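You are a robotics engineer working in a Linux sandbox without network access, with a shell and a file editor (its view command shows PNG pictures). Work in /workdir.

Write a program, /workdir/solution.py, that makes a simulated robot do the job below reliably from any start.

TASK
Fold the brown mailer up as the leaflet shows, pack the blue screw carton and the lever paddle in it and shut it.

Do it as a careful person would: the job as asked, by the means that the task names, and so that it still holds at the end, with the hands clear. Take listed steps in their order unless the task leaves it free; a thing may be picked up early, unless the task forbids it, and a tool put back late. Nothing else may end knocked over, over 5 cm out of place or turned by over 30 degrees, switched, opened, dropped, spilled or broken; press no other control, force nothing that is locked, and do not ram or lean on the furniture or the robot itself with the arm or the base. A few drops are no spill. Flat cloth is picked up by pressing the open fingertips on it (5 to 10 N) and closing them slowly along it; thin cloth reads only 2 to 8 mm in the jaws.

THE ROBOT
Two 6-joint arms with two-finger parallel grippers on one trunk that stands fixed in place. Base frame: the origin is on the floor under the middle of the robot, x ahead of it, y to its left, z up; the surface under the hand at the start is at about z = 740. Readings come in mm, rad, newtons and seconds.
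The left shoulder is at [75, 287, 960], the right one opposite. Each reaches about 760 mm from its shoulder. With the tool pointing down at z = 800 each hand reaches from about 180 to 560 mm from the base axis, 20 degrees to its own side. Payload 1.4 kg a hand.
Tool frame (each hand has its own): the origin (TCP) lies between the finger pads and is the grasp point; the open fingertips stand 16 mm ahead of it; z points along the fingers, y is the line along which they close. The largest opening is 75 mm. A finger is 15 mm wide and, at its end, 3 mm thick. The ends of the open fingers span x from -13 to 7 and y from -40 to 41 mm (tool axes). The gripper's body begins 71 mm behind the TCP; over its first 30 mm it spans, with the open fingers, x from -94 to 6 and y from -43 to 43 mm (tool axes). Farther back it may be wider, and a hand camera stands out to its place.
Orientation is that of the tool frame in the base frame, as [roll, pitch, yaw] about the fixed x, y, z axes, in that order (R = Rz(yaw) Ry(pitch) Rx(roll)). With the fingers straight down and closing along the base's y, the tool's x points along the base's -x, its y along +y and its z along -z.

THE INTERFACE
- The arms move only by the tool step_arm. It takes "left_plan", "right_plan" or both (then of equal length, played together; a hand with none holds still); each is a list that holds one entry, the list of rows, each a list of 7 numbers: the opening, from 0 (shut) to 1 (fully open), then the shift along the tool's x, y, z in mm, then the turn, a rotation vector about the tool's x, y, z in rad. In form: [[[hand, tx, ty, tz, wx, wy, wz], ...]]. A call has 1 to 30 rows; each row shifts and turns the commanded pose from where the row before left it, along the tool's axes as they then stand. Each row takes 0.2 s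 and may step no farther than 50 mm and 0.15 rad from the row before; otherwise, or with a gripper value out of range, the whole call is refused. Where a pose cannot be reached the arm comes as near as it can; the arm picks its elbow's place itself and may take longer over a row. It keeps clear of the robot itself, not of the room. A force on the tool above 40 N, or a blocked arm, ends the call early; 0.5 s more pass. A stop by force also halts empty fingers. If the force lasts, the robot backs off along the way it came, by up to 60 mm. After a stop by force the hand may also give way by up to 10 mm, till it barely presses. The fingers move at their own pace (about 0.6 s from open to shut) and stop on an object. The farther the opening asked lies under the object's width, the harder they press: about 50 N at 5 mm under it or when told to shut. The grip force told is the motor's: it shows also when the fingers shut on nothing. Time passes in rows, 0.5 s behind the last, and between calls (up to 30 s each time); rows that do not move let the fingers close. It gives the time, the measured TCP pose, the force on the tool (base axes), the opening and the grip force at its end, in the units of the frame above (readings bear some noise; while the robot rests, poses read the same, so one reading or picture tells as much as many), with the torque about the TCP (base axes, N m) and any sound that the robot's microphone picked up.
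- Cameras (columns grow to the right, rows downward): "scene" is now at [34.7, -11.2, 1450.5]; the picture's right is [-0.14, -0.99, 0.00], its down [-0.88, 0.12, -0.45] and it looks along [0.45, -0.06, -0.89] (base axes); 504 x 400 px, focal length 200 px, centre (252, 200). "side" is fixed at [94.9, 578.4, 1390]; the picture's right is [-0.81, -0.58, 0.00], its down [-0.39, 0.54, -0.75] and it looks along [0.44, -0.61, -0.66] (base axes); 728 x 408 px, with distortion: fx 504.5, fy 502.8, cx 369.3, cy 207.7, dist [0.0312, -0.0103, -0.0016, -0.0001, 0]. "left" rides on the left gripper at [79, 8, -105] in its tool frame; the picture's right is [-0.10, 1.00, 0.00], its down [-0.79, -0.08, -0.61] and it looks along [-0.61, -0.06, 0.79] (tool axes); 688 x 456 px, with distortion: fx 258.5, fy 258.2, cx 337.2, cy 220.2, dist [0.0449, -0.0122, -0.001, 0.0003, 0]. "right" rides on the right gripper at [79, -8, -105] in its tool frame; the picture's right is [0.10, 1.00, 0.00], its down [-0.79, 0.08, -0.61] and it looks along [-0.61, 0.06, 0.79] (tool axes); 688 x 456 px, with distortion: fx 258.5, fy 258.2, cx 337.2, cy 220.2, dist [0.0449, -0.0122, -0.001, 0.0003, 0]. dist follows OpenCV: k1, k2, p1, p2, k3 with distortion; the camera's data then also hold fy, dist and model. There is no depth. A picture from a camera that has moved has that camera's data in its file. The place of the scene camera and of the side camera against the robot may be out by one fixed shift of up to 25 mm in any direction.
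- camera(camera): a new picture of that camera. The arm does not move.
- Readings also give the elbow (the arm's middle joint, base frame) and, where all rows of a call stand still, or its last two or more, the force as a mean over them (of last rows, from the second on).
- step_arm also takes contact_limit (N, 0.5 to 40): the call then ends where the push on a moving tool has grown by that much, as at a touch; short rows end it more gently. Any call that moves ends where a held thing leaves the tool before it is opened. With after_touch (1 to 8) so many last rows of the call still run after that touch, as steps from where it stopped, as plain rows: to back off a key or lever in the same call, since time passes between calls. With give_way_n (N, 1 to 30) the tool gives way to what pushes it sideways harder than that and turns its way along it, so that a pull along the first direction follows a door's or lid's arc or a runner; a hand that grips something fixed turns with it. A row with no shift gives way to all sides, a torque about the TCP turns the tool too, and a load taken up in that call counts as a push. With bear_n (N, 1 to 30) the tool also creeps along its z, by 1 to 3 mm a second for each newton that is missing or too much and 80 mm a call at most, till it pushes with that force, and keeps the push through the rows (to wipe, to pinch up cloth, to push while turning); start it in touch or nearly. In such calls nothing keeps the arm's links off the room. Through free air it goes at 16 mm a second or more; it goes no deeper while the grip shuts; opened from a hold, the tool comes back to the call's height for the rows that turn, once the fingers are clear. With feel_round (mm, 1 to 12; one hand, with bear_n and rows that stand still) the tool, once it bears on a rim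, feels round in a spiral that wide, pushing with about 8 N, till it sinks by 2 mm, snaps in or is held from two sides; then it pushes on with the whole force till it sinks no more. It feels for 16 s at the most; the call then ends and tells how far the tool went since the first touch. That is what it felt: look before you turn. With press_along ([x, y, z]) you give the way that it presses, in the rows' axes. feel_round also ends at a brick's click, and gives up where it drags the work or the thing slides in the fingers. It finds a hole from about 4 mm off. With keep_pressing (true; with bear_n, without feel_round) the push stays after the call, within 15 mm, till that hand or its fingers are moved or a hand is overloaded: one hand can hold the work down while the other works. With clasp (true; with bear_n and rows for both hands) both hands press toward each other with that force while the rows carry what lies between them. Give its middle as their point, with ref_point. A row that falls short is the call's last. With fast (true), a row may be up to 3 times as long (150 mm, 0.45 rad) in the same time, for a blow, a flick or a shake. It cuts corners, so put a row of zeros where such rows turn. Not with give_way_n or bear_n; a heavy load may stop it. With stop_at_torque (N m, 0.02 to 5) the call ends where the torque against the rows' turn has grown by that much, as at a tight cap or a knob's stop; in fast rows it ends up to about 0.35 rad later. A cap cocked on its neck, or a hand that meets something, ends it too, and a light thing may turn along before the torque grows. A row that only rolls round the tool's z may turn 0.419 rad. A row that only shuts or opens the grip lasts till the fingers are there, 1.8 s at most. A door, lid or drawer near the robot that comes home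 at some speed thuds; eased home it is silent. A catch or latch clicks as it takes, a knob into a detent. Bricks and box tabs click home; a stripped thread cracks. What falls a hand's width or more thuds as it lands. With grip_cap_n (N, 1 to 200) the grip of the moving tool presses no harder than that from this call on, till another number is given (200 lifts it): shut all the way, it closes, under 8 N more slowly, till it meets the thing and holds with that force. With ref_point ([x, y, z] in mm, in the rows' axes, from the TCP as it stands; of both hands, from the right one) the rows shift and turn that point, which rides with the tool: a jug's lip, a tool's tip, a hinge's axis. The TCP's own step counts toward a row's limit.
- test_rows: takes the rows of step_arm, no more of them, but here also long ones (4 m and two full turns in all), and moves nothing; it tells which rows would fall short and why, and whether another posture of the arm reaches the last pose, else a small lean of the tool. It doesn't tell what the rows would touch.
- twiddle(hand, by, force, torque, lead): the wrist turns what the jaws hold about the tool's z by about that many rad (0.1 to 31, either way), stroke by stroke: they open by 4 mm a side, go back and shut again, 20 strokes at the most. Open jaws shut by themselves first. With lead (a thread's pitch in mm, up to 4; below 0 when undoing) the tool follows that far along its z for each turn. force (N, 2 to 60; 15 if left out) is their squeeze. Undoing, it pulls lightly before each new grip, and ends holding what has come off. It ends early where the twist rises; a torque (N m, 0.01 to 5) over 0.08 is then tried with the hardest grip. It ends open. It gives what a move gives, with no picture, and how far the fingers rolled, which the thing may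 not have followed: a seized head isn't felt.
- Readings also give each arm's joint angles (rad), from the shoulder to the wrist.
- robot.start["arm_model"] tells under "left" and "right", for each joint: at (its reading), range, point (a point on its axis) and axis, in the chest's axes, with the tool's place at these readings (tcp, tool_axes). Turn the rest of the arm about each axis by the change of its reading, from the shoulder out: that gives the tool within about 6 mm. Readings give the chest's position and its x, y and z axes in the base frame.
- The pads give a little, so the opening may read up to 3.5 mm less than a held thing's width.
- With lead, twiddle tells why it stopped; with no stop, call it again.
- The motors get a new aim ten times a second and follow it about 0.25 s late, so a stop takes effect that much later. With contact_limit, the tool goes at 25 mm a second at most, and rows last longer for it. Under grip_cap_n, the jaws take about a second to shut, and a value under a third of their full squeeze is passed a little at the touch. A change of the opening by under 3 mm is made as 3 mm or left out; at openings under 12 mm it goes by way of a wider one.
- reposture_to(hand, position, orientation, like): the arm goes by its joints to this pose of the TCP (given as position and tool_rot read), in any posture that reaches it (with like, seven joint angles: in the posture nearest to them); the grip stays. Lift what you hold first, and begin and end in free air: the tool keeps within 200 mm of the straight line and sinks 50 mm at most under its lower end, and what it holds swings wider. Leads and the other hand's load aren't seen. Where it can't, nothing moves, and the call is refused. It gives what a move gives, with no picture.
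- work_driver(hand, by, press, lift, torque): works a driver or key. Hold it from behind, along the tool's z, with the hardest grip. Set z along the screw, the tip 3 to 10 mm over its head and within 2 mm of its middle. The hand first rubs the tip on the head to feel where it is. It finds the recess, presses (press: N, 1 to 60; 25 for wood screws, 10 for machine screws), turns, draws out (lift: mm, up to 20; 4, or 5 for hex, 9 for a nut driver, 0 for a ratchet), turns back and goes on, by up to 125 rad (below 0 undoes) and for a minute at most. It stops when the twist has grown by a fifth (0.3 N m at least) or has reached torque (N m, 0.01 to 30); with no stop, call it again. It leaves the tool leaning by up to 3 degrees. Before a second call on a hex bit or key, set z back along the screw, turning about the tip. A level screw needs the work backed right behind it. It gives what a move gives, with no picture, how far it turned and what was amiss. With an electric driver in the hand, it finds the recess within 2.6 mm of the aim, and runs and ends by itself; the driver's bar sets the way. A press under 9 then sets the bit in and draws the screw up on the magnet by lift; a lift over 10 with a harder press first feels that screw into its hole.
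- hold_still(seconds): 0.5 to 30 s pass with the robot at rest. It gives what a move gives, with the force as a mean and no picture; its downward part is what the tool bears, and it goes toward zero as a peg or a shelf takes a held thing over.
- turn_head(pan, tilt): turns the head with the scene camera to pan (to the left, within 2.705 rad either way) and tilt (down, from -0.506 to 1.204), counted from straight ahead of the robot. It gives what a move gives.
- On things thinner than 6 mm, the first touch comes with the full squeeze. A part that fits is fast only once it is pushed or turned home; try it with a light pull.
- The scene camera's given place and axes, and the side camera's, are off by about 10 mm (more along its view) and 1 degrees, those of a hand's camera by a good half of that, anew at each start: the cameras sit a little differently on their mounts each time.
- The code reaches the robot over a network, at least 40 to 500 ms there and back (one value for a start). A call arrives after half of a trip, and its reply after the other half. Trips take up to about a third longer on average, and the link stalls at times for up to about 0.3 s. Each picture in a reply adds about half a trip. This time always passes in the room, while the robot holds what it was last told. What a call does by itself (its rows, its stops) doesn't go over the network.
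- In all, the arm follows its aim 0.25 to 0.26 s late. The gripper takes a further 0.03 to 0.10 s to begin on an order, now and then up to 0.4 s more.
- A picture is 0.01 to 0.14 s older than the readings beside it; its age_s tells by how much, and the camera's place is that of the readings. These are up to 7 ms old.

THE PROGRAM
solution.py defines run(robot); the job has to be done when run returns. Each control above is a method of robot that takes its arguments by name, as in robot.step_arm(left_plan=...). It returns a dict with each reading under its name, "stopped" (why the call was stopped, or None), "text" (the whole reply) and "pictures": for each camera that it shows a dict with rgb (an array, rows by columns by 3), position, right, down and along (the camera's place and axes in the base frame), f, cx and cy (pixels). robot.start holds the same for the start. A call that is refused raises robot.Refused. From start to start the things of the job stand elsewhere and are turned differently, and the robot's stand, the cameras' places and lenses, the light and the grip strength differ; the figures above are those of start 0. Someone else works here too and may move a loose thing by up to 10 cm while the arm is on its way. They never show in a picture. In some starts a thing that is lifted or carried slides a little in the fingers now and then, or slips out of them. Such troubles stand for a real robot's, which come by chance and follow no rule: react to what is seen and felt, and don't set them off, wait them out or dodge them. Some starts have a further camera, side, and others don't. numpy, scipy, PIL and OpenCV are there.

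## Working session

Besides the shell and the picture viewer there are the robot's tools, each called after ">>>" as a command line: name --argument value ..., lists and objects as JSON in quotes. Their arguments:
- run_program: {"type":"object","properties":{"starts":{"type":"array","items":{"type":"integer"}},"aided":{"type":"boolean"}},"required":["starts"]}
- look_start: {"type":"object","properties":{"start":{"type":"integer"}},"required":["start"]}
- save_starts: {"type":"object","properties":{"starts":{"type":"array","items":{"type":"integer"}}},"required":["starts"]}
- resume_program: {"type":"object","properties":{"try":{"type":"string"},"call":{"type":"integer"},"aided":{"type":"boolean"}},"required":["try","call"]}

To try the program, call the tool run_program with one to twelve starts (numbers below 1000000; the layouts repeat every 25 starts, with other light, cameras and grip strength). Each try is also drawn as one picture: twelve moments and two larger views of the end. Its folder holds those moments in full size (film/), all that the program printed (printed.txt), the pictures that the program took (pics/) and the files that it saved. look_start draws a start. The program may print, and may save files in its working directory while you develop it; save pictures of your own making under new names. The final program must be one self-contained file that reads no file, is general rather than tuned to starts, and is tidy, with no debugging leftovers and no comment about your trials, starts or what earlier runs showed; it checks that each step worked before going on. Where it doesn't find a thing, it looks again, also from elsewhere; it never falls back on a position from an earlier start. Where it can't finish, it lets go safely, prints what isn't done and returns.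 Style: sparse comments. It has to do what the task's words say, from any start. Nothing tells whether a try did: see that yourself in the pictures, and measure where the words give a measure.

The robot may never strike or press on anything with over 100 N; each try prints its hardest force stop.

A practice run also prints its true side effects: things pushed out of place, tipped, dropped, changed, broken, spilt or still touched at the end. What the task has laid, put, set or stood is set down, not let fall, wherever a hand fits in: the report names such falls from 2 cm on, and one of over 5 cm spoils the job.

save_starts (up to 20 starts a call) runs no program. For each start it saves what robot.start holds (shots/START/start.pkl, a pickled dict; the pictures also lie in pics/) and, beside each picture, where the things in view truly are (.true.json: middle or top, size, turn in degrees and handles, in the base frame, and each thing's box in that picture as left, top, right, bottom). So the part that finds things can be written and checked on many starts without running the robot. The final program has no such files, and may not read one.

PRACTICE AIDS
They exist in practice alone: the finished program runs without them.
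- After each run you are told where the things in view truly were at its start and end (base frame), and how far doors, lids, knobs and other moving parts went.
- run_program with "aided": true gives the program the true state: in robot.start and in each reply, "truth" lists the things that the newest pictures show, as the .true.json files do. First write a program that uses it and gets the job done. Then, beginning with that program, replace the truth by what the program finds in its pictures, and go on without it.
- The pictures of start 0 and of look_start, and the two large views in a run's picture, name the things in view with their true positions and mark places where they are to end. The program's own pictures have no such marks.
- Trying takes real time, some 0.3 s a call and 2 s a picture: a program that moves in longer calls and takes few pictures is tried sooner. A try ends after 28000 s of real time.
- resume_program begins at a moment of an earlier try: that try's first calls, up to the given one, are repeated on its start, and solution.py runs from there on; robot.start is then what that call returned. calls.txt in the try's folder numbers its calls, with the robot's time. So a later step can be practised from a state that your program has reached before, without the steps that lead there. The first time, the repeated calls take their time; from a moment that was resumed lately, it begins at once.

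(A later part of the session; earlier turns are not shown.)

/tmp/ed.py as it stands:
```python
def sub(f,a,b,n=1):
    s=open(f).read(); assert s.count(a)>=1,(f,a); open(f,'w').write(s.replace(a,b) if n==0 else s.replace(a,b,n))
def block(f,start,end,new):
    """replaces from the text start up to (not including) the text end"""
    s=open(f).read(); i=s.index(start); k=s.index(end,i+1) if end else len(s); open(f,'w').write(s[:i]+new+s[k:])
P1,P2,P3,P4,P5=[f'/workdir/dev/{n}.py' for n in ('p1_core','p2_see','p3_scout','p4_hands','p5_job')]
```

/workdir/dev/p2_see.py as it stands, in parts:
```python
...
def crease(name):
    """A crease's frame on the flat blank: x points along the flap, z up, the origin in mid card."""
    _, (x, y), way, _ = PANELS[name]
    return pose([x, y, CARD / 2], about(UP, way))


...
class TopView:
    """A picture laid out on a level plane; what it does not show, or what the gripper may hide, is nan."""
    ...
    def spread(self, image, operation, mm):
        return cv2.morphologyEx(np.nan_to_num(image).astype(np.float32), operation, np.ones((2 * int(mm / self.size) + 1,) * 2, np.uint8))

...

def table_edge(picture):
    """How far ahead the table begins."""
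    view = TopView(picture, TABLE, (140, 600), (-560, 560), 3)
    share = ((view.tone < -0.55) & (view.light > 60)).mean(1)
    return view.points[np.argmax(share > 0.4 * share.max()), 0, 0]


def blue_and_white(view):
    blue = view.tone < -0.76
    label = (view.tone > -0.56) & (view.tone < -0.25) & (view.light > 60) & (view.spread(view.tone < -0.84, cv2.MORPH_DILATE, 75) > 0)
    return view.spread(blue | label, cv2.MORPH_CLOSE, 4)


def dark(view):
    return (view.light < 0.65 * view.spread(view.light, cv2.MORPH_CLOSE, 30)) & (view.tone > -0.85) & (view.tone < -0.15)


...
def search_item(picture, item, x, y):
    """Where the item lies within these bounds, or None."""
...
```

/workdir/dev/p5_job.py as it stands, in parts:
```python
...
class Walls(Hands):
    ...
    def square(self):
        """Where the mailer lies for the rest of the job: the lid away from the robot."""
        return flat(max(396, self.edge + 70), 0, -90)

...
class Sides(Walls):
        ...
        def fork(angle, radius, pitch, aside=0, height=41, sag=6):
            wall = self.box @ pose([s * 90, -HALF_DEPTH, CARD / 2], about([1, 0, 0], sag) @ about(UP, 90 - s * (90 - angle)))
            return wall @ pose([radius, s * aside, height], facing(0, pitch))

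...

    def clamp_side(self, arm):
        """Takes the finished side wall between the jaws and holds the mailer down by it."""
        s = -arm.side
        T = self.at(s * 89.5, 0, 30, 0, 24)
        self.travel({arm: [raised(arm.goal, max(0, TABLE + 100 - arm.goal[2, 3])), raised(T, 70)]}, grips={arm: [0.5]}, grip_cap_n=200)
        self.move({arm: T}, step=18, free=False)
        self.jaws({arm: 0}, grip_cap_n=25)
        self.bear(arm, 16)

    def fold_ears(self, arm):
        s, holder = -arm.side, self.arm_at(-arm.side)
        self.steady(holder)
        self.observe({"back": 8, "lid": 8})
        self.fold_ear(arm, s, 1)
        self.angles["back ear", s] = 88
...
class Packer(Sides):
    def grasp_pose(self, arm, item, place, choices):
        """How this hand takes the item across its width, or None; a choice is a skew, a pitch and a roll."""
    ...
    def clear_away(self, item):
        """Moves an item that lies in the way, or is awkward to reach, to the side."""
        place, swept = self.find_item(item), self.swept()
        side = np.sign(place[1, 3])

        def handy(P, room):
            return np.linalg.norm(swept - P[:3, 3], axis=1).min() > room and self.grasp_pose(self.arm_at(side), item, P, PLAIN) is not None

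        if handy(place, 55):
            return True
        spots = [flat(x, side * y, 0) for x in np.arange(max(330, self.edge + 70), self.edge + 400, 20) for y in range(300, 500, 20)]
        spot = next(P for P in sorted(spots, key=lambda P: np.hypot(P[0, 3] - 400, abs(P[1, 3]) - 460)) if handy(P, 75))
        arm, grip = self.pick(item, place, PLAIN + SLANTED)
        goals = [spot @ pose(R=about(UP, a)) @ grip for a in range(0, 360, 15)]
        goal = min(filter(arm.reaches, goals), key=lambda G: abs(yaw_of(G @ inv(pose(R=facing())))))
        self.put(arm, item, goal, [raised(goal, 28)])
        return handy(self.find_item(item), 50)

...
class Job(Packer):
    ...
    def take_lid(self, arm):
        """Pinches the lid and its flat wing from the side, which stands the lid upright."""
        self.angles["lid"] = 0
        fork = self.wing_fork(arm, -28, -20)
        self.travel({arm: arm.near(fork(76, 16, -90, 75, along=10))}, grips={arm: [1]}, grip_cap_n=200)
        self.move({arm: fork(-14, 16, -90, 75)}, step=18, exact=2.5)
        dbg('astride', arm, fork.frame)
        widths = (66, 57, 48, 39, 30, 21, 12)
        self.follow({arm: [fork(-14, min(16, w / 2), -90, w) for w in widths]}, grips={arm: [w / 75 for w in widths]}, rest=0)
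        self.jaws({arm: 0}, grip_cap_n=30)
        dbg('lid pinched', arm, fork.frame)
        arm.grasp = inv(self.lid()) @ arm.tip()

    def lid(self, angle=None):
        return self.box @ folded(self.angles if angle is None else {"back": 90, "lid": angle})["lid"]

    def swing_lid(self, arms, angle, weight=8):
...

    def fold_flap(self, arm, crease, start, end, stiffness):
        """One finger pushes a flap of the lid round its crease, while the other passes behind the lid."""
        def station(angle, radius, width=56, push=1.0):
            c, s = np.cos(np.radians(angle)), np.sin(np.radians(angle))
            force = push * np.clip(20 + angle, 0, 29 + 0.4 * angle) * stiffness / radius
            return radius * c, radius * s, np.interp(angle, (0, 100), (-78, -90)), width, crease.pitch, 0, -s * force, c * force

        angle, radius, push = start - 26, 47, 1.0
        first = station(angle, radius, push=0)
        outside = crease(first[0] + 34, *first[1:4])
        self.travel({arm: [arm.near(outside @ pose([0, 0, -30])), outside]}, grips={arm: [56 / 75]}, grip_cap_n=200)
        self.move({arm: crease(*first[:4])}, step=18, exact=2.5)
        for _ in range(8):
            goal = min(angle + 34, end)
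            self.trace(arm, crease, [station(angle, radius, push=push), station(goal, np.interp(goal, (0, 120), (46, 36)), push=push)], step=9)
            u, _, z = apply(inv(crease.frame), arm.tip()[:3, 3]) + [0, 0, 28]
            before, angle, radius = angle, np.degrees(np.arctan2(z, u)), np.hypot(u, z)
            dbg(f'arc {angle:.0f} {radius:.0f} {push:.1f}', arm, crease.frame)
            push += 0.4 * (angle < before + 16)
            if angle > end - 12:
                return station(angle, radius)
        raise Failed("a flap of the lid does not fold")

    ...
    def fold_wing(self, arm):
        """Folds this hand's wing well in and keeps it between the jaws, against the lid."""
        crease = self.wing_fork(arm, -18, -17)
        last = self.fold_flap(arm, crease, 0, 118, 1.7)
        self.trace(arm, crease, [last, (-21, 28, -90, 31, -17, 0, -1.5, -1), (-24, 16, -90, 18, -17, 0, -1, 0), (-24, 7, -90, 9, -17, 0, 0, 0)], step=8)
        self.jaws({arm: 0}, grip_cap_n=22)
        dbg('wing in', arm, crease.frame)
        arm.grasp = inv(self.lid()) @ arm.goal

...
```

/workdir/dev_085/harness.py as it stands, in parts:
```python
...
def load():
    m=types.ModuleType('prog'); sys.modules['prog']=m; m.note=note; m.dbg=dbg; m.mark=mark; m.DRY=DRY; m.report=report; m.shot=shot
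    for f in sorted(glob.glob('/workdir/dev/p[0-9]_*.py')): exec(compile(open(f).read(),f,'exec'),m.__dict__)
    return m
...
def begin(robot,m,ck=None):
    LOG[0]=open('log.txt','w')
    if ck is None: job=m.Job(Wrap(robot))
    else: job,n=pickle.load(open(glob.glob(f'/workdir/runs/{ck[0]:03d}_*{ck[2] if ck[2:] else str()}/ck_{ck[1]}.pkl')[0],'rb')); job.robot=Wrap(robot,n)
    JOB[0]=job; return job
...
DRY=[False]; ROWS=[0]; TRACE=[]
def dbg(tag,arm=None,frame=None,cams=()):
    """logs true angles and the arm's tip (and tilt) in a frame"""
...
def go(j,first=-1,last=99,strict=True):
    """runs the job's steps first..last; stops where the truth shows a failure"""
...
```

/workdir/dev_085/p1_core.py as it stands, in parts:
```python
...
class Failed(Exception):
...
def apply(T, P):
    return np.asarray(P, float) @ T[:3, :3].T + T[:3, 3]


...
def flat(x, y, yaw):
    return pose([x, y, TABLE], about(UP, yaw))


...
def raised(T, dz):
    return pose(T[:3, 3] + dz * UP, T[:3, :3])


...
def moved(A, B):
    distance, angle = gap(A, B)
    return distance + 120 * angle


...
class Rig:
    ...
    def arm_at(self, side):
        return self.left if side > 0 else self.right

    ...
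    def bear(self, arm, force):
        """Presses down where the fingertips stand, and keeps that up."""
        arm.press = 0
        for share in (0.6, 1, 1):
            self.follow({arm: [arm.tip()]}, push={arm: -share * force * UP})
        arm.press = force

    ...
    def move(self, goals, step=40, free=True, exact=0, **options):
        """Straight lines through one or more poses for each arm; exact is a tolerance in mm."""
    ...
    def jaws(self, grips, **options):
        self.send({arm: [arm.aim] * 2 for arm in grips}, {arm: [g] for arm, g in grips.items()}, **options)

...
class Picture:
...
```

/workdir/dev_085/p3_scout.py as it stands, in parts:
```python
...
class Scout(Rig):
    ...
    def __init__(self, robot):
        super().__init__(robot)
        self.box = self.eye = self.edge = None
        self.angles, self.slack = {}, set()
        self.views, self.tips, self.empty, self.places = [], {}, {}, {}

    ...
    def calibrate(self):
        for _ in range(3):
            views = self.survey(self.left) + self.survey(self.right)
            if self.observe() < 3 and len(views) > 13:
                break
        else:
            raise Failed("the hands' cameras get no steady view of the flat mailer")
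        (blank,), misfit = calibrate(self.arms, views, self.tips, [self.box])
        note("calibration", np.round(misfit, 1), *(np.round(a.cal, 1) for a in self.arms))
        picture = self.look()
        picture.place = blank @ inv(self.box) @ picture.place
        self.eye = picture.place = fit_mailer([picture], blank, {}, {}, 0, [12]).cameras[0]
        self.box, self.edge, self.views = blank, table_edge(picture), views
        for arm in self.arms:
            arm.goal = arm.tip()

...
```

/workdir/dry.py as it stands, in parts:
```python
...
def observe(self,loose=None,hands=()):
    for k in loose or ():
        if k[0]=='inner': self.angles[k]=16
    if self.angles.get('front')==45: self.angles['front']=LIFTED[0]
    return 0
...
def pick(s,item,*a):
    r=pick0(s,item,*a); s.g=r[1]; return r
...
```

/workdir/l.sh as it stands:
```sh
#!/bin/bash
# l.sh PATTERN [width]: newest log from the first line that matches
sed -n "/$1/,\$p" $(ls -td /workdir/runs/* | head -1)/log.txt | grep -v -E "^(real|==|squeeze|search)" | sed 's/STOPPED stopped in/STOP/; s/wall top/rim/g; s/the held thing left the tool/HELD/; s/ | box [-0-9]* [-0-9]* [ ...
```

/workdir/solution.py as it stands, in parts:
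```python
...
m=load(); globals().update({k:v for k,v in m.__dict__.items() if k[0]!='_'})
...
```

>>> resume_program --try "091_start2" --call 392 --aided true

```text
start 2: the program ran to its end; ended at 888 s after 53 calls; force stops 0; side effects: spares lid is still touched; spares right dust is still touched; spares left dust is still touched; picture: runs/092_start2/film.png
truly, at the start (base frame, mm): brown mailer middle [396.0, -123.0, 741.0], turned -104.0 degrees; blue screw carton middle [472.0, 226.0, 750.0], turned 32.0 degrees; brown mailer inside top [400.0, -124.0, 743.0], turned -104.0 degrees; lever paddle middle [532.0, -405.0, 748.0], turned -69.0 degrees; brown mailer left front ear middle [339.0, 10.0, 741.0], turned to -0.0 degrees (shut 90.0, open 0.0); brown mailer left wall top middle [436.0, 34.0, 741.0], turned to 0.0 degrees (shut 90.0, open 0.0); brown mailer front wall middle [310.0, -101.0, 741.0], turned to 0.0 degrees (shut 90.0, open 0.0); brown mailer left outer wall middle [427.0, -1.0, 741.0], turned to -0.0 degrees (shut 90.0, open 0.0); brown mailer left inner wall middle [444.0, 68.0, 741.0], turned to 0.0 degrees (shut 90.0, open 0.0); brown mailer right inner wall middle [348.0, -314.0, 741.0], turned to 0.0 degrees (shut 90.0, open 0.0); brown mailer right wall top middle [356.0, -280.0, 741.0], turned to 0.0 degrees (shut 90.0, open 0.0); brown mailer left back ear middle [509.0, -33.0, 741.0], turned to 0.0 degrees (shut 90.0, open 0.0); brown mailer right outer wall middle [365.0, -245.0, 741.0], turned to -0.0 degrees (shut 90.0, open 0.0); brown mailer right front ear middle [283.0, -213.0, 741.0], turned to -0.0 degrees (shut 90.0, open 0.0); brown mailer back wall middle [482.0, -145.0, 741.0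], turned to -0.0 degrees (shut 90.0, open 0.0); brown mailer right back ear middle [453.0, -256.0, 741.0], turned to 0.0 degrees (shut 90.0, open 0.0)
truly, at the end (base frame, mm): brown mailer middle [398.0, -2.0, 742.0], turned -82.0 degrees; blue screw carton middle [386.0, 34.0, 754.0], turned 9.0 degrees; brown mailer inside top [402.0, -1.0, 743.0], turned -82.0 degrees; lever paddle middle [404.0, -27.0, 752.0], turned 10.0 degrees; brown mailer right lid wing middle [463.0, -51.0, 862.0], turned to 172.0 degrees (shut 90.0, open 0.0); brown mailer left lid wing middle [442.0, 112.0, 861.0], turned to -0.5 degrees (shut 90.0, open 0.0); brown mailer left wall top middle [384.0, 88.0, 807.0], turned to 90.1 degrees (shut 90.0, open 0.0); brown mailer lid middle [457.0, 7.0, 861.0], turned to -4.2 degrees (shut 90.0, open 0.0); brown mailer left back ear middle [415.0, 92.0, 773.0], turned to 89.5 degrees (shut 90.0, open 0.0); brown mailer right wall top middle [411.0, -91.0, 807.0], turned to 85.5 degrees (shut 90.0, open 0.0); brown mailer left inner wall middle [385.0, 84.0, 775.0], turned to 89.3 degrees (shut 90.0, open 0.0); brown mailer left outer wall middle [384.0, 91.0, 774.0], turned to 89.6 degrees (shut 90.0, open 0.0); brown mailer right back ear middle [442.0, -86.0, 773.0], turned to 89.5 degrees (shut 90.0, open 0.0); brown mailer tuck flap middle [436.0, 4.0, 930.0], turned to 65.9 degrees (shut 90.0, open 0.0); brown mailer right inner wall middle [410.0, -87.0, 775.0], turned to 93.9 degrees (shut 90.0, open 0.0); brown mailer right outer wall middle [411.0, -94.0, 774.0], turned to 89.6 degrees (shut 90.0, open 0.0)
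truly, parts that move: brown mailer left front ear turns from 90 (shut) to 0 (open) degrees: -0 at the start, -61.8 to 153.1 on the way, 89.5 at the end; brown mailer left wall top turns from 90 (shut) to 0 (open) degrees: 0 at the start, -0.2 to 98.4 on the way, 90.1 at the end; brown mailer front wall turns from 90 (shut) to 0 (open) degrees: 0 at the start, 0 to 158.1 on the way, 89.4 at the end; brown mailer left outer wall turns from 90 (shut) to 0 (open) degrees: -0 at the start, -0.4 to 90.5 on the way, 89.6 at the end; brown mailer left inner wall turns from 90 (shut) to 0 (open) degrees: 0 at the start, 0 to 107.7 on the way, 89.3 at the end; brown mailer right inner wall turns from 90 (shut) to 0 (open) degrees: 0 at the start, 0 to 114.1 on the way, 93.9 at the end; brown mailer right wall top turns from 90 (shut) to 0 (open) degrees: 0 at the start, 0 to 86.8 on the way, 85.5 at the end; brown mailer left back ear turns from 90 (shut) to 0 (open) degrees: 0 at the start, -28.6 to 169.7 on the way, 89.5 at the end
```

```bash
cd /workdir && ./l.sh swung 200 | tail -22
```

```text
#405 arc 68 46 1.0 | lid=25 tuck flap=73 | tip 17 -4 15 F -5 8 -10 o55 g0
   lag [ -3.  33. -13.  -4. -25.  38.] q [ 79.  14. 198.  41. 160. -98.] force [-7.0, -4.4, 1.9] [-1.3, 2.1, 13.3] left lag [10. 71. 21. 87. 67. 31.]
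#406 arc 102 44 1.0 | tuck flap=106 | tip -9 -4 15 F -6 9 -15 o56 g0
   lag [ -6.  35. -24. -13.  10.  -2.] q [  74.   25.  192.   42.  154. -100.] force [-10.5, -5.9, -0.3] [-0.8, 2.2, 12.9] left lag [ 8. 71. 21. 90. 66. 31.]
#407 arc 118 40 1.0 | tuck flap=120 | tip -19 -5 7 F -8 11 -18 o56 g0
   lag [-10.  34. -37. -75.  11. -15.] q [  73.   28.  191.   39.  154. -101.] force [-10.2, -6.5, 1.4] [-0.2, 2.2, 13.4] left lag [ 8. 71. 21. 92. 62. 31.]
#409 left | tuck flap=66 | tip 62 -4 1 F 8 5 -5 o56 g0
#411 swung | lid=-4 | tip -74 57 99 F 2 11 -12 o2 g30
#415 obs err [-0.5  0.8] -0.1 moved [0.4 1.8] 0.8 share 87  | 
#423 arc 8 49 1.0 | Rwing=9 | tip 48 8 -21 F -27 0 42 o55 g0
   lag [ -6. -58.  55. -30. -15.  36.] q [   6.   76.  155.   63.   34. -129.] force [11.0, -0.5, -2.8] [1.7, -1.8, 16.3] left lag [  1.  83.  52. 127. 174.   5.]
#427 arc 34 46 1.0 | Lwing=4 Rwing=23 | tip 38 7 -2 F -36 -1 46 o55 g0
   lag [ 21. -60.  62. -26. -32.  53.] q [   8.   75.  156.   76.   34. -144.] force [9.3, -2.5, -4.4] [2.2, -1.4, 16.2] left lag [  1.  83.  51. 126. 177.   9.]
#431 arc 53 36 1.0 | Rwing=41 | tip 22 9 1 F -18 -6 15 o55 g0
   lag [ 28.   8.  34. -19. -36.  46.] q [  12.   76.  153.   79.   34. -148.] force [-7.8, 1.2, 1.3] [2.2, -1.0, 16.1] left lag [  1.  84.  50. 126. 179.  12.]
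#435 arc 69 28 1.0 | Lwing=5 Rwing=50 | tip 10 9 -2 F -20 -5 14 o55 g0
   lag [ 37.   7.  31. -20. -50.  59.] q [  14.   78.  149.   82.   33. -152.] force [-8.0, -0.4, 1.5] [0.7, -0.1, 15.9] left lag [  2.  83.  51. 124. 181.  15.]
#439 arc 99 27 1.4 | Rwing=98 | tip -3 8 -2 F -29 -8 28 o55 g0
   lag [ 37.  -3.  44. -73. -61.  66.] q [  17.   82.  143.   88.   33. -154.] force [-8.2, -2.7, 0.5] [2.0, -0.3, 15.9] left lag [  4.  84.  50. 123. 182.  15.]
#443 arc 127 31 1.4 | Rwing=133 | tip -22 11 -2 F -44 -5 63 o56 g0
   lag [  15.  -70.   65. -128.  -35.   85.] q [  21.   81.  144.   79.   32. -144.] force [11.8, -6.1, -3.0] [2.5, -1.4, 15.6] left lag [  6.  84.  49. 124. 181.  16.]
#445 wing in | Rwing=172 Router=90 | tip -22 8 4 F -13 -6 8 o5 g21
```

View /workdir/runs/092_start2/sheet0.jpg

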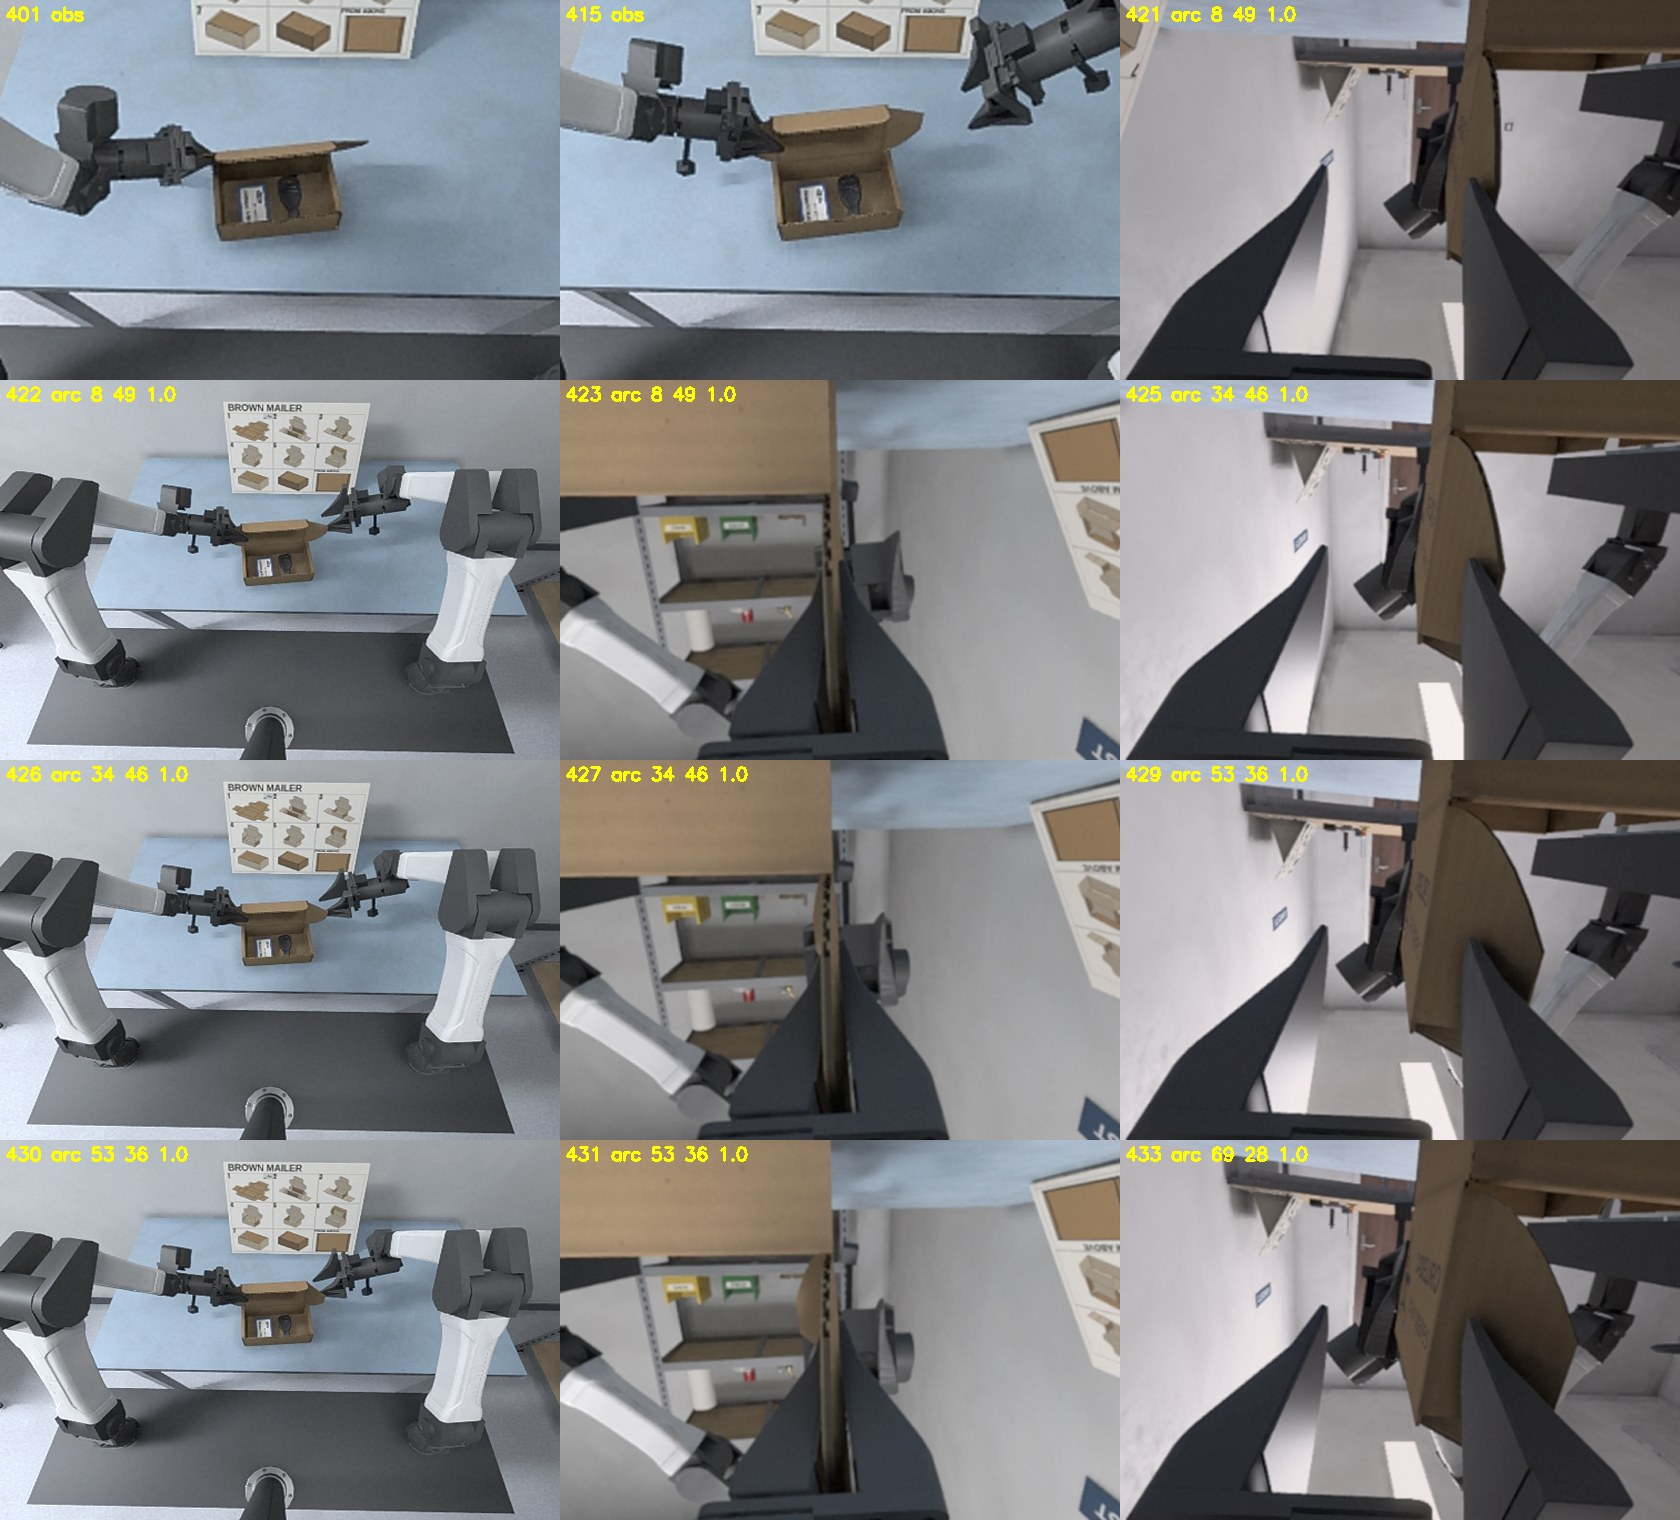

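```bash
cd /workdir && cat > /tmp/a.py <<'E'
import sys,pickle,glob,json,cv2; sys.path.insert(0,'/workdir/dev')
import harness, numpy as np; m=harness.load()
def pic(f,place=None):
    d=json.load(open(f[:-4]+'.json')); d['rgb']=cv2.imread(f)[:,:,::-1].copy(); p=m.Picture(d)
    if place is not None: p.place=place
    return p
j,_=pickle.load(open('runs/091_start0/ck_375.pkl','rb'))
ims=[]
for f,pl in (('414_scene',j.eye),('416_left',None),('418_left',None)):
    p=pic(f'runs/091_start0/pics/{f}.png',pl)
    v=m.TopView(p,750,(230,530),(330,630),1.5)
    t=np.nan_to_num(v.tone,nan=0)
    a=np.zeros(t.shape+(3,),np.uint8); a[t<-0.25]=(200,200,200); a[t<-0.56]=(200,160,100); a[t<-0.76]=(255,0,0); a[t<-0.84]=(120,0,0); a[t<-1.1]=(255,0,255); a[np.nan_to_num(v.light)<60]//=2
    b=(m.blue_and_white(v)*255).astype(np.uint8)
    ims.append(np.vstack([cv2.resize(x[::-1,::-1],(400,400),interpolation=0) for x in (a,np.dstack([b]*3))]))
cv2.imwrite('v/s.jpg',np.hstack(ims))
E
python /tmp/a.py
```

```text
(no output)
```

View /workdir/v/s.jpg

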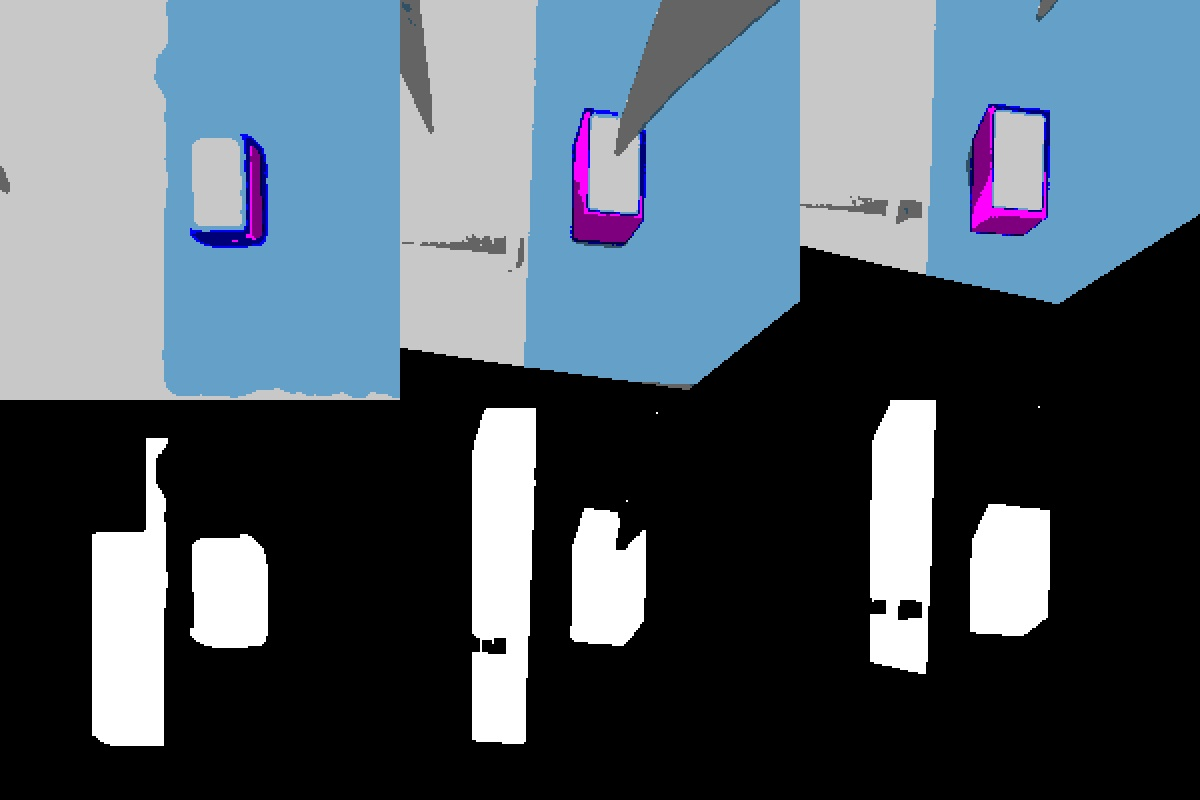

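```bash
cd /workdir/dev && cat ed.py && python - <<'E'
from ed import *
block(P2,'def table_edge','def blue_and_white','''def table_edges(picture):
    """How far ahead the table begins, and how far it reaches to the left (1) and right (-1)."""
    view = TopView(picture, TABLE, (140, 600), (-700, 700), 3)
    bare = view.spread((view.tone < -0.55) & (view.light > 60), cv2.MORPH_OPEN, 9)
    share, across = bare.mean(1), view.points[0, bare.sum(0) > 15, 1]
    return view.points[np.argmax(share > 0.4 * share.max()), 0, 0], {1: across.max(), -1: -across.min()}


''')
block(P2,'def blue_and_white','def dark','''def blue_and_white(view):
    grey = ~((view.tone < -0.56) | (view.tone > -0.25))
    floor = view.spread(view.spread(grey, cv2.MORPH_OPEN, 28), cv2.MORPH_DILATE, 3) > 0
    label = grey & ~floor & (view.light > 60) & (view.spread(view.tone < -0.84, cv2.MORPH_DILATE, 75) > 0)
    return view.spread((view.tone < -0.76) | label, cv2.MORPH_CLOSE, 4)


''')
sub(P3,'self.box = self.eye = self.edge = None','self.box = self.eye = self.edge = self.sides = None')
sub(P3,'self.box, self.edge, self.views = blank, table_edge(picture), views','self.box, (self.edge, self.sides), self.views = blank, table_edges(picture), views')
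sub(P5,'for y in range(300, 500, 20)]','for y in np.arange(300, min(500, self.sides[side] - 60), 20)]')
E
cd ..; python /tmp/a.py; cat > /tmp/b.py <<'E'
import sys,pickle,glob,json,cv2; sys.path.insert(0,'/workdir/dev')
import harness, numpy as np; m=harness.load()
m.note=lambda *a:print(' ',*a[2:],end=';')
for d in sorted(glob.glob('runs/0[7-9]*')):
    f=sorted(glob.glob(d+'/obs_4[0-9].pkl'))
    if not f: continue
    P,K,*_=pickle.load(open(f[0],'rb')); p=P[0]
    e,s=m.table_edges(p); print(d[5:],e,list(s.values()),end='')
    m.search_item(p,m.CARTON,(e-10,e+460),(-620,620)); print(K['blue screw carton']['centre'][:2] if 'blue screw carton' in K else None)
def pic(f,place=None):
    d=json.load(open(f[:-4]+'.json')); d['rgb']=cv2.imread(f)[:,:,::-1].copy(); p=m.Picture(d)
    if place is not None: p.place=place
    return p
j,_=pickle.load(open('runs/091_start0/ck_375.pkl','rb'))
m.search_item(pic('runs/091_start0/pics/414_scene.png',j.eye),m.CARTON,(220,690),(-620,620))
for f in ('416_left','418_left'): m.search_item(pic(f'runs/091_start0/pics/{f}.png'),m.CARTON,(270,490),(380,600))
E
python /tmp/b.py
```

```text
def sub(f,a,b,n=1):
    s=open(f).read(); assert s.count(a)>=1,(f,a); open(f,'w').write(s.replace(a,b) if n==0 else s.replace(a,b,n))
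def block(f,start,end,new):
    """replaces from the text start up to (not including) the text end"""
    s=open(f).read(); i=s.index(start); k=s.index(end,i+1) if end else len(s); open(f,'w').write(s[:i]+new+s[k:])
P1,P2,P3,P4,P5=[f'/workdir/dev/{n}.py' for n in ('p1_core','p2_see','p3_scout','p4_hands','p5_job')]
077_start0 245.0 [np.float64(524.0), np.float64(676.0)]  85 [403. 292.] 152.0;[405.0, 286.0]
077_start4 266.0 [np.float64(554.0), np.float64(667.0)]  82 [442. 271.] 64.0;[421.0, 287.0]
078_start2 245.0 [np.float64(545.0), np.float64(682.0)]  73 [490. 241.] 31.999999999999993;[472.0, 226.0]
078_start7 239.0 [np.float64(452.0), np.float64(700.0)]  89 [331. 241.] 136.0;[339.0, 257.0]
079_start10 329.0 [np.float64(494.0), np.float64(700.0)]  91 [547. 220.] 172.0;[516.0, 201.0]
079_start3 287.0 [np.float64(599.0), np.float64(604.0)]  89 [565. 283.] 80.0;[570.0, 259.0]
080_start10 329.0 [np.float64(494.0), np.float64(700.0)]  91 [547. 220.] 172.0;[516.0, 201.0]
080_start3 287.0 [np.float64(596.0), np.float64(604.0)]  89 [565. 283.] 80.0;[570.0, 259.0]
086_start17 203.0 [np.float64(641.0), np.float64(565.0)]  88 [355. 247.] 168.0;[348.0, 232.0]
086_start5 233.0 [np.float64(635.0), np.float64(580.0)]  80 [361. 400.] 152.0;[319.0, 394.0]
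091_start0 245.0 [np.float64(524.0), np.float64(676.0)]  85 [403. 292.] 152.0;[405.0, 286.0]
091_start1 266.0 [np.float64(623.0), np.float64(586.0)]  81 [550. 343.] 64.0;[521.0, 347.0]
091_start2 245.0 [np.float64(545.0), np.float64(682.0)]  72 [490. 241.] 24.0;[472.0, 226.0]
091_start4 266.0 [np.float64(554.0), np.float64(667.0)]  81 [442. 271.] 64.0;[421.0, 287.0]
  82 [385. 457.] 0.0;  81 [393. 473.] 176.0;  89 [400.5 471.5] 0.0;
```

```bash
cd /workdir/dev && python - <<'E'
from ed import *
block(P5,'        def handy(P, room):','        arm, grip = self.pick(item, place, PLAIN + SLANTED)','''        def room(P):
            return np.linalg.norm(swept - P[:3, 3], axis=1).min()

        def handy(P, least):
            return room(P) > least and self.grasp_pose(self.arm_at(side), item, P, PLAIN) is not None

        if handy(place, 55):
            return True
        spots = [flat(x, side * y, 0) for x in np.arange(max(330, self.edge + 70), self.edge + 400, 20)
                 for y in np.arange(min(460, self.sides[side] - 65), 250, -20)]
        spot = next(P for P in sorted(spots, key=lambda P: (-min(room(P), 75), np.hypot(P[0, 3] - 400, abs(P[1, 3]) - 460))) if handy(P, 0))
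''')
sub(P5,'''    def clamp_side(self, arm):''','''    def straighten(self, arm):
        """Slides the mailer back to its square place by the part that this hand holds."""
        if moved(self.box, self.square()) > 10:
            goal = self.square() @ inv(self.box) @ arm.goal
            self.move({arm: [raised(arm.goal, 2), raised(goal, 2), goal]}, step=8, free=False, rest=2)
            self.box = self.square()
            dbg('straightened', arm, None)

    def clamp_side(self, arm):''')
sub(P5,'''        self.jaws({arm: 0}, grip_cap_n=25)
        self.bear(arm, 16)
''','''        self.jaws({arm: 0}, grip_cap_n=25)
        if DRY[0]: arm.opening = 9
        dbg('clamped', arm, None)
        if not 4 < arm.opening < 18:
            raise Failed("the jaws missed the side wall")
        self.straighten(arm)
        self.bear(arm, 16)
''')
sub(P5,'''        dbg('lid pinched', arm, fork.frame)
''','''        dbg('lid pinched', arm, fork.frame)
        if DRY[0]: arm.opening = 2
        if not 0.8 < arm.opening < 9:
            raise Failed("the jaws missed the lid")
        self.straighten(arm)
''')
sub(P5,'fork(-14, 16, -90, 75)','fork(-17, 16, -90, 75)')
sub(P5,'fork(-14, min(16, w / 2), -90, w)','fork(-17, min(16, w / 2), -90, w)')
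sub(P5,'def fold_flap(self, arm, crease, start, end, stiffness):','def fold_flap(self, arm, crease, start, end, stiffness, wing=None):')
sub(P5,'''        for _ in range(8):
            goal = min(angle + 34, end)''','''        for _ in range(9):
            goal = min(angle + 34, end)''')
sub(P5,'''            u, _, z = apply(inv(crease.frame), arm.tip()[:3, 3]) + [0, 0, 28]
''','''            if wing:  # the mailer twists under the push
                self.angles[wing], local = goal, inv(self.box) @ crease.frame
                self.observe({wing: 15})
                crease.frame = self.box @ local
            u, _, z = apply(inv(crease.frame), arm.tip()[:3, 3]) + [0, 0, 28]
''')
sub(P5,'last = self.fold_flap(arm, crease, 0, 118, 1.7)','last = self.fold_flap(arm, crease, 0, 118, 1.7, ("wing", -arm.side))')
E
cd ..; cat > solution.py <<'E'
import sys; sys.path.insert(0,'/workdir/dev')
from harness import *
m=load(); globals().update({k:v for k,v in m.__dict__.items() if k[0]!='_'})
@guard
def run(robot):
    j=begin(robot,m,(91,392,2)); go(j,14)
E
cat dry.py | head -70
```

```text
"""offline reach / clearance check of the whole job on the saved layouts"""
import sys,pickle,traceback; sys.path.insert(0,'/workdir/dev')
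import numpy as np, harness, coll, glob, json
m=harness.load(); harness.DRY[0]=True
def truth(k):
    T={}
    for f in glob.glob(f'/workdir/shots/{k}/pics/*.true.json'):
        d=json.load(open(f)); d=d if isinstance(d,list) else d.get('things',d)
        for t in d: T[t['name']]=t
    return T
EDGES={}
class Dry:
    Refused=Exception
    def __getattr__(s,k): return lambda **kw:{}
GOAL={}; ROWS=[0]; SEEN=set()
def send(self,aims,grips=None,**o):
    worst=[]; hits=[(99,)]
    for i in range(max(map(len,aims.values()))):
        for arm,q in aims.items():
            arm.aim=q[min(i,len(q)-1)]
            if grips and arm in grips: arm.grip=grips[arm][min(i,len(grips[arm])-1)]; arm.opening=75*arm.grip
        L,R=self.arms; worst.append(coll.clear(L,L.aim,L.grip,R,R.aim,R.grip))
        if FREE[0] and self.box is not None and self.slack:
            for arm in aims: hits.append(coll.to_box(m,arm,arm.aim,arm.grip,self.box,self.angles,rmin=0))
    w=np.min(worst,0); ROWS[0]+=len(worst)+4
    where=' '.join(f'{f.name}:{f.lineno}' for f in traceback.extract_stack() if ('p3' in f.filename or 'p4' in f.filename or 'p5' in f.filename) and f.name!='ensure')
    if w.min()<LIMIT and where not in SEEN: SEEN.add(where); print('  !! clearance arms/platform',w,where)
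    h=min(hits,key=lambda h:h[0])
    if h[0]<BOXLIM and where+'b' not in SEEN: SEEN.add(where+'b'); print('  !! mailer',h,where)
    for arm,q in aims.items(): arm.q=arm.solve(GOAL.get(arm,arm.goal),q[-1])[0]-arm.cal[6:12]/1000
LIMIT=0; FREE=[False]; BOXLIM=6
f0=m.Rig.follow
def follow(self,paths,*a,**k): GOAL.update({x:p[-1] for x,p in paths.items()}); FREE[0]=k.get('free') and '-b' in sys.argv; f0(self,paths,*a,**k); FREE[0]=False
m.Rig.follow=follow; m.Rig.send=send; m.Rig.take=lambda s,r:r; m.Rig.look=lambda s,a=None:None
def observe(self,loose=None,hands=()):
    for k in loose or ():
        if k[0]=='inner': self.angles[k]=16
    if self.angles.get('front')==45: self.angles['front']=LIFTED[0]
    return 0
m.Scout.observe=observe; m.Scout.scene=lambda s:None
PLACE={}
m.Scout.find_item=lambda s,item:(s.park(),s.places.update(PLACE),PLACE[item.name])[2]
m.search_item=lambda p,item,x,y:PLACE[item.name]
pick0,put0=m.Packer.pick,m.Packer.put
def pick(s,item,*a):
    r=pick0(s,item,*a); s.g=r[1]; return r
def put(s,arm,item,T,over):
    put0(s,arm,item,T,over); P=T@m.inv(s.g); print('   put',item.name,PLACE[item.name][:2,3],'->',P[:2,3]) if VERB else 0; PLACE[item.name]=m.flat(*P[:2,3],m.yaw_of(P))
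m.Packer.pick,m.Packer.put=pick,put
LIFTED=[60]; lift0=m.Hands.lift
def lift(s,arm,fork,length,tops):
    if length==64.9: LIFTED[0]=22 if max(tops)<35 else 60; print('   front lift',arm.name,fork.way,fork.pitch,round(fork.force),tops)
    lift0(s,arm,fork,length,tops)
m.Hands.lift=lift
FILL=[0]
def filled(s): return 1000*sum(m.gap(P,s.box)[0]<70 for P in PLACE.values())
m.Packer.filled=filled
l0=m.Sides.press_rim
def press_rim(s,arm,fork,*a):
    s.clicks+=len(a)>4
m.Sides.press_rim=press_rim
def recover(s): raise SystemError
m.Job.recover=recover
VERB=True
if not VERB or '-q' in sys.argv: m.note=lambda *a:a[0]=='shove' and harness.note('  ',*a); VERB=False
for k in [int(a) for a in sys.argv[1:] if a.isdigit()] or range(25):
    S=pickle.load(open(f'/workdir/shots/{k}/start.pkl','rb')); T=truth(k); r=Dry(); r.start=S; j=m.Job(r); ROWS[0]=0; SEEN.clear(); GOAL.clear()
    for arm in j.arms: arm.q=np.array(S[arm.name+'_joint angles'])[m.JOINTS]; arm.aim=arm.q.copy(); arm.goal=arm.tip()
    b=T['brown mailer']; j.box=m.flat(*b['centre'][:2],b['yaw'])
    p=m.Picture(S['pictures']['scene']); p.place=m.flat(*b['centre'][:2],b['yaw'])@m.inv(m.fit_mailer([p],j.box,{}, {},20,[0],(40,25,15,8,4)).box)@p.place; j.edge=m.table_edge(p)
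```

>>> resume_program --try "091_start2" --call 392 --aided true

```text
start 2: the program ran to its end; ended at 968 s after 86 calls; force stops 0; side effects: none; picture: runs/093_start2/film.png
truly, at the start (base frame, mm): brown mailer middle [396.0, -123.0, 741.0], turned -104.0 degrees; blue screw carton middle [472.0, 226.0, 750.0], turned 32.0 degrees; brown mailer inside top [400.0, -124.0, 743.0], turned -104.0 degrees; lever paddle middle [532.0, -405.0, 748.0], turned -69.0 degrees; brown mailer left front ear middle [339.0, 10.0, 741.0], turned to -0.0 degrees (shut 90.0, open 0.0); brown mailer left wall top middle [436.0, 34.0, 741.0], turned to 0.0 degrees (shut 90.0, open 0.0); brown mailer front wall middle [310.0, -101.0, 741.0], turned to 0.0 degrees (shut 90.0, open 0.0); brown mailer left outer wall middle [427.0, -1.0, 741.0], turned to -0.0 degrees (shut 90.0, open 0.0); brown mailer left inner wall middle [444.0, 68.0, 741.0], turned to 0.0 degrees (shut 90.0, open 0.0); brown mailer right inner wall middle [348.0, -314.0, 741.0], turned to 0.0 degrees (shut 90.0, open 0.0); brown mailer right wall top middle [356.0, -280.0, 741.0], turned to 0.0 degrees (shut 90.0, open 0.0); brown mailer left back ear middle [509.0, -33.0, 741.0], turned to 0.0 degrees (shut 90.0, open 0.0); brown mailer right outer wall middle [365.0, -245.0, 741.0], turned to -0.0 degrees (shut 90.0, open 0.0); brown mailer right front ear middle [283.0, -213.0, 741.0], turned to -0.0 degrees (shut 90.0, open 0.0); brown mailer back wall middle [482.0, -145.0, 741.0], turned to -0.0 degrees (shut 90.0, open 0.0); brown mailer right back ear middle [453.0, -256.0, 741.0], turned to 0.0 degrees (shut 90.0, open 0.0)
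truly, at the end (base frame, mm): brown mailer middle [406.0, -19.0, 741.0], turned -87.0 degrees; blue screw carton middle [394.0, 18.0, 753.0], turned 3.0 degrees; brown mailer inside top [410.0, -19.0, 743.0], turned -87.0 degrees; lever paddle middle [409.0, -44.0, 751.0], turned 5.0 degrees; brown mailer right wall top middle [411.0, -109.0, 807.0], turned to 85.2 degrees (shut 90.0, open 0.0); brown mailer right outer wall middle [411.0, -113.0, 774.0], turned to 89.6 degrees (shut 90.0, open 0.0); brown mailer right inner wall middle [411.0, -105.0, 775.0], turned to 94.1 degrees (shut 90.0, open 0.0); brown mailer right lid wing middle [412.0, -95.0, 781.0], turned to 103.1 degrees (shut 90.0, open 0.0); brown mailer left wall top middle [401.0, 71.0, 807.0], turned to 89.9 degrees (shut 90.0, open 0.0); brown mailer left outer wall middle [401.0, 74.0, 774.0], turned to 89.6 degrees (shut 90.0, open 0.0); brown mailer left inner wall middle [401.0, 67.0, 775.0], turned to 89.5 degrees (shut 90.0, open 0.0)
truly, parts that move: brown mailer left front ear turns from 90 (shut) to 0 (open) degrees: -0 at the start, -0 to -0 on the way, -0 at the end; brown mailer left wall top turns from 90 (shut) to 0 (open) degrees: 0 at the start, 0 to 90.1 on the way, 89.9 at the end; brown mailer front wall turns from 90 (shut) to 0 (open) degrees: 0 at the start, 0 to 91.1 on the way, 89.3 at the end; brown mailer left outer wall turns from 90 (shut) to 0 (open) degrees: -0 at the start, -0 to 89.6 on the way, 89.6 at the end; brown mailer left inner wall turns from 90 (shut) to 0 (open) degrees: 0 at the start, 0 to 89.5 on the way, 89.5 at the end; brown mailer right inner wall turns from 90 (shut) to 0 (open) degrees: 0 at the start, 0 to 94.1 on the way, 94.1 at the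 end; brown mailer right wall top turns from 90 (shut) to 0 (open) degrees: 0 at the start, 0 to 85.5 on the way, 85.2 at the end; brown mailer left back ear turns from 90 (shut) to 0 (open) degrees: 0 at the start, 0 to 0 on the way, 0 at the end
```

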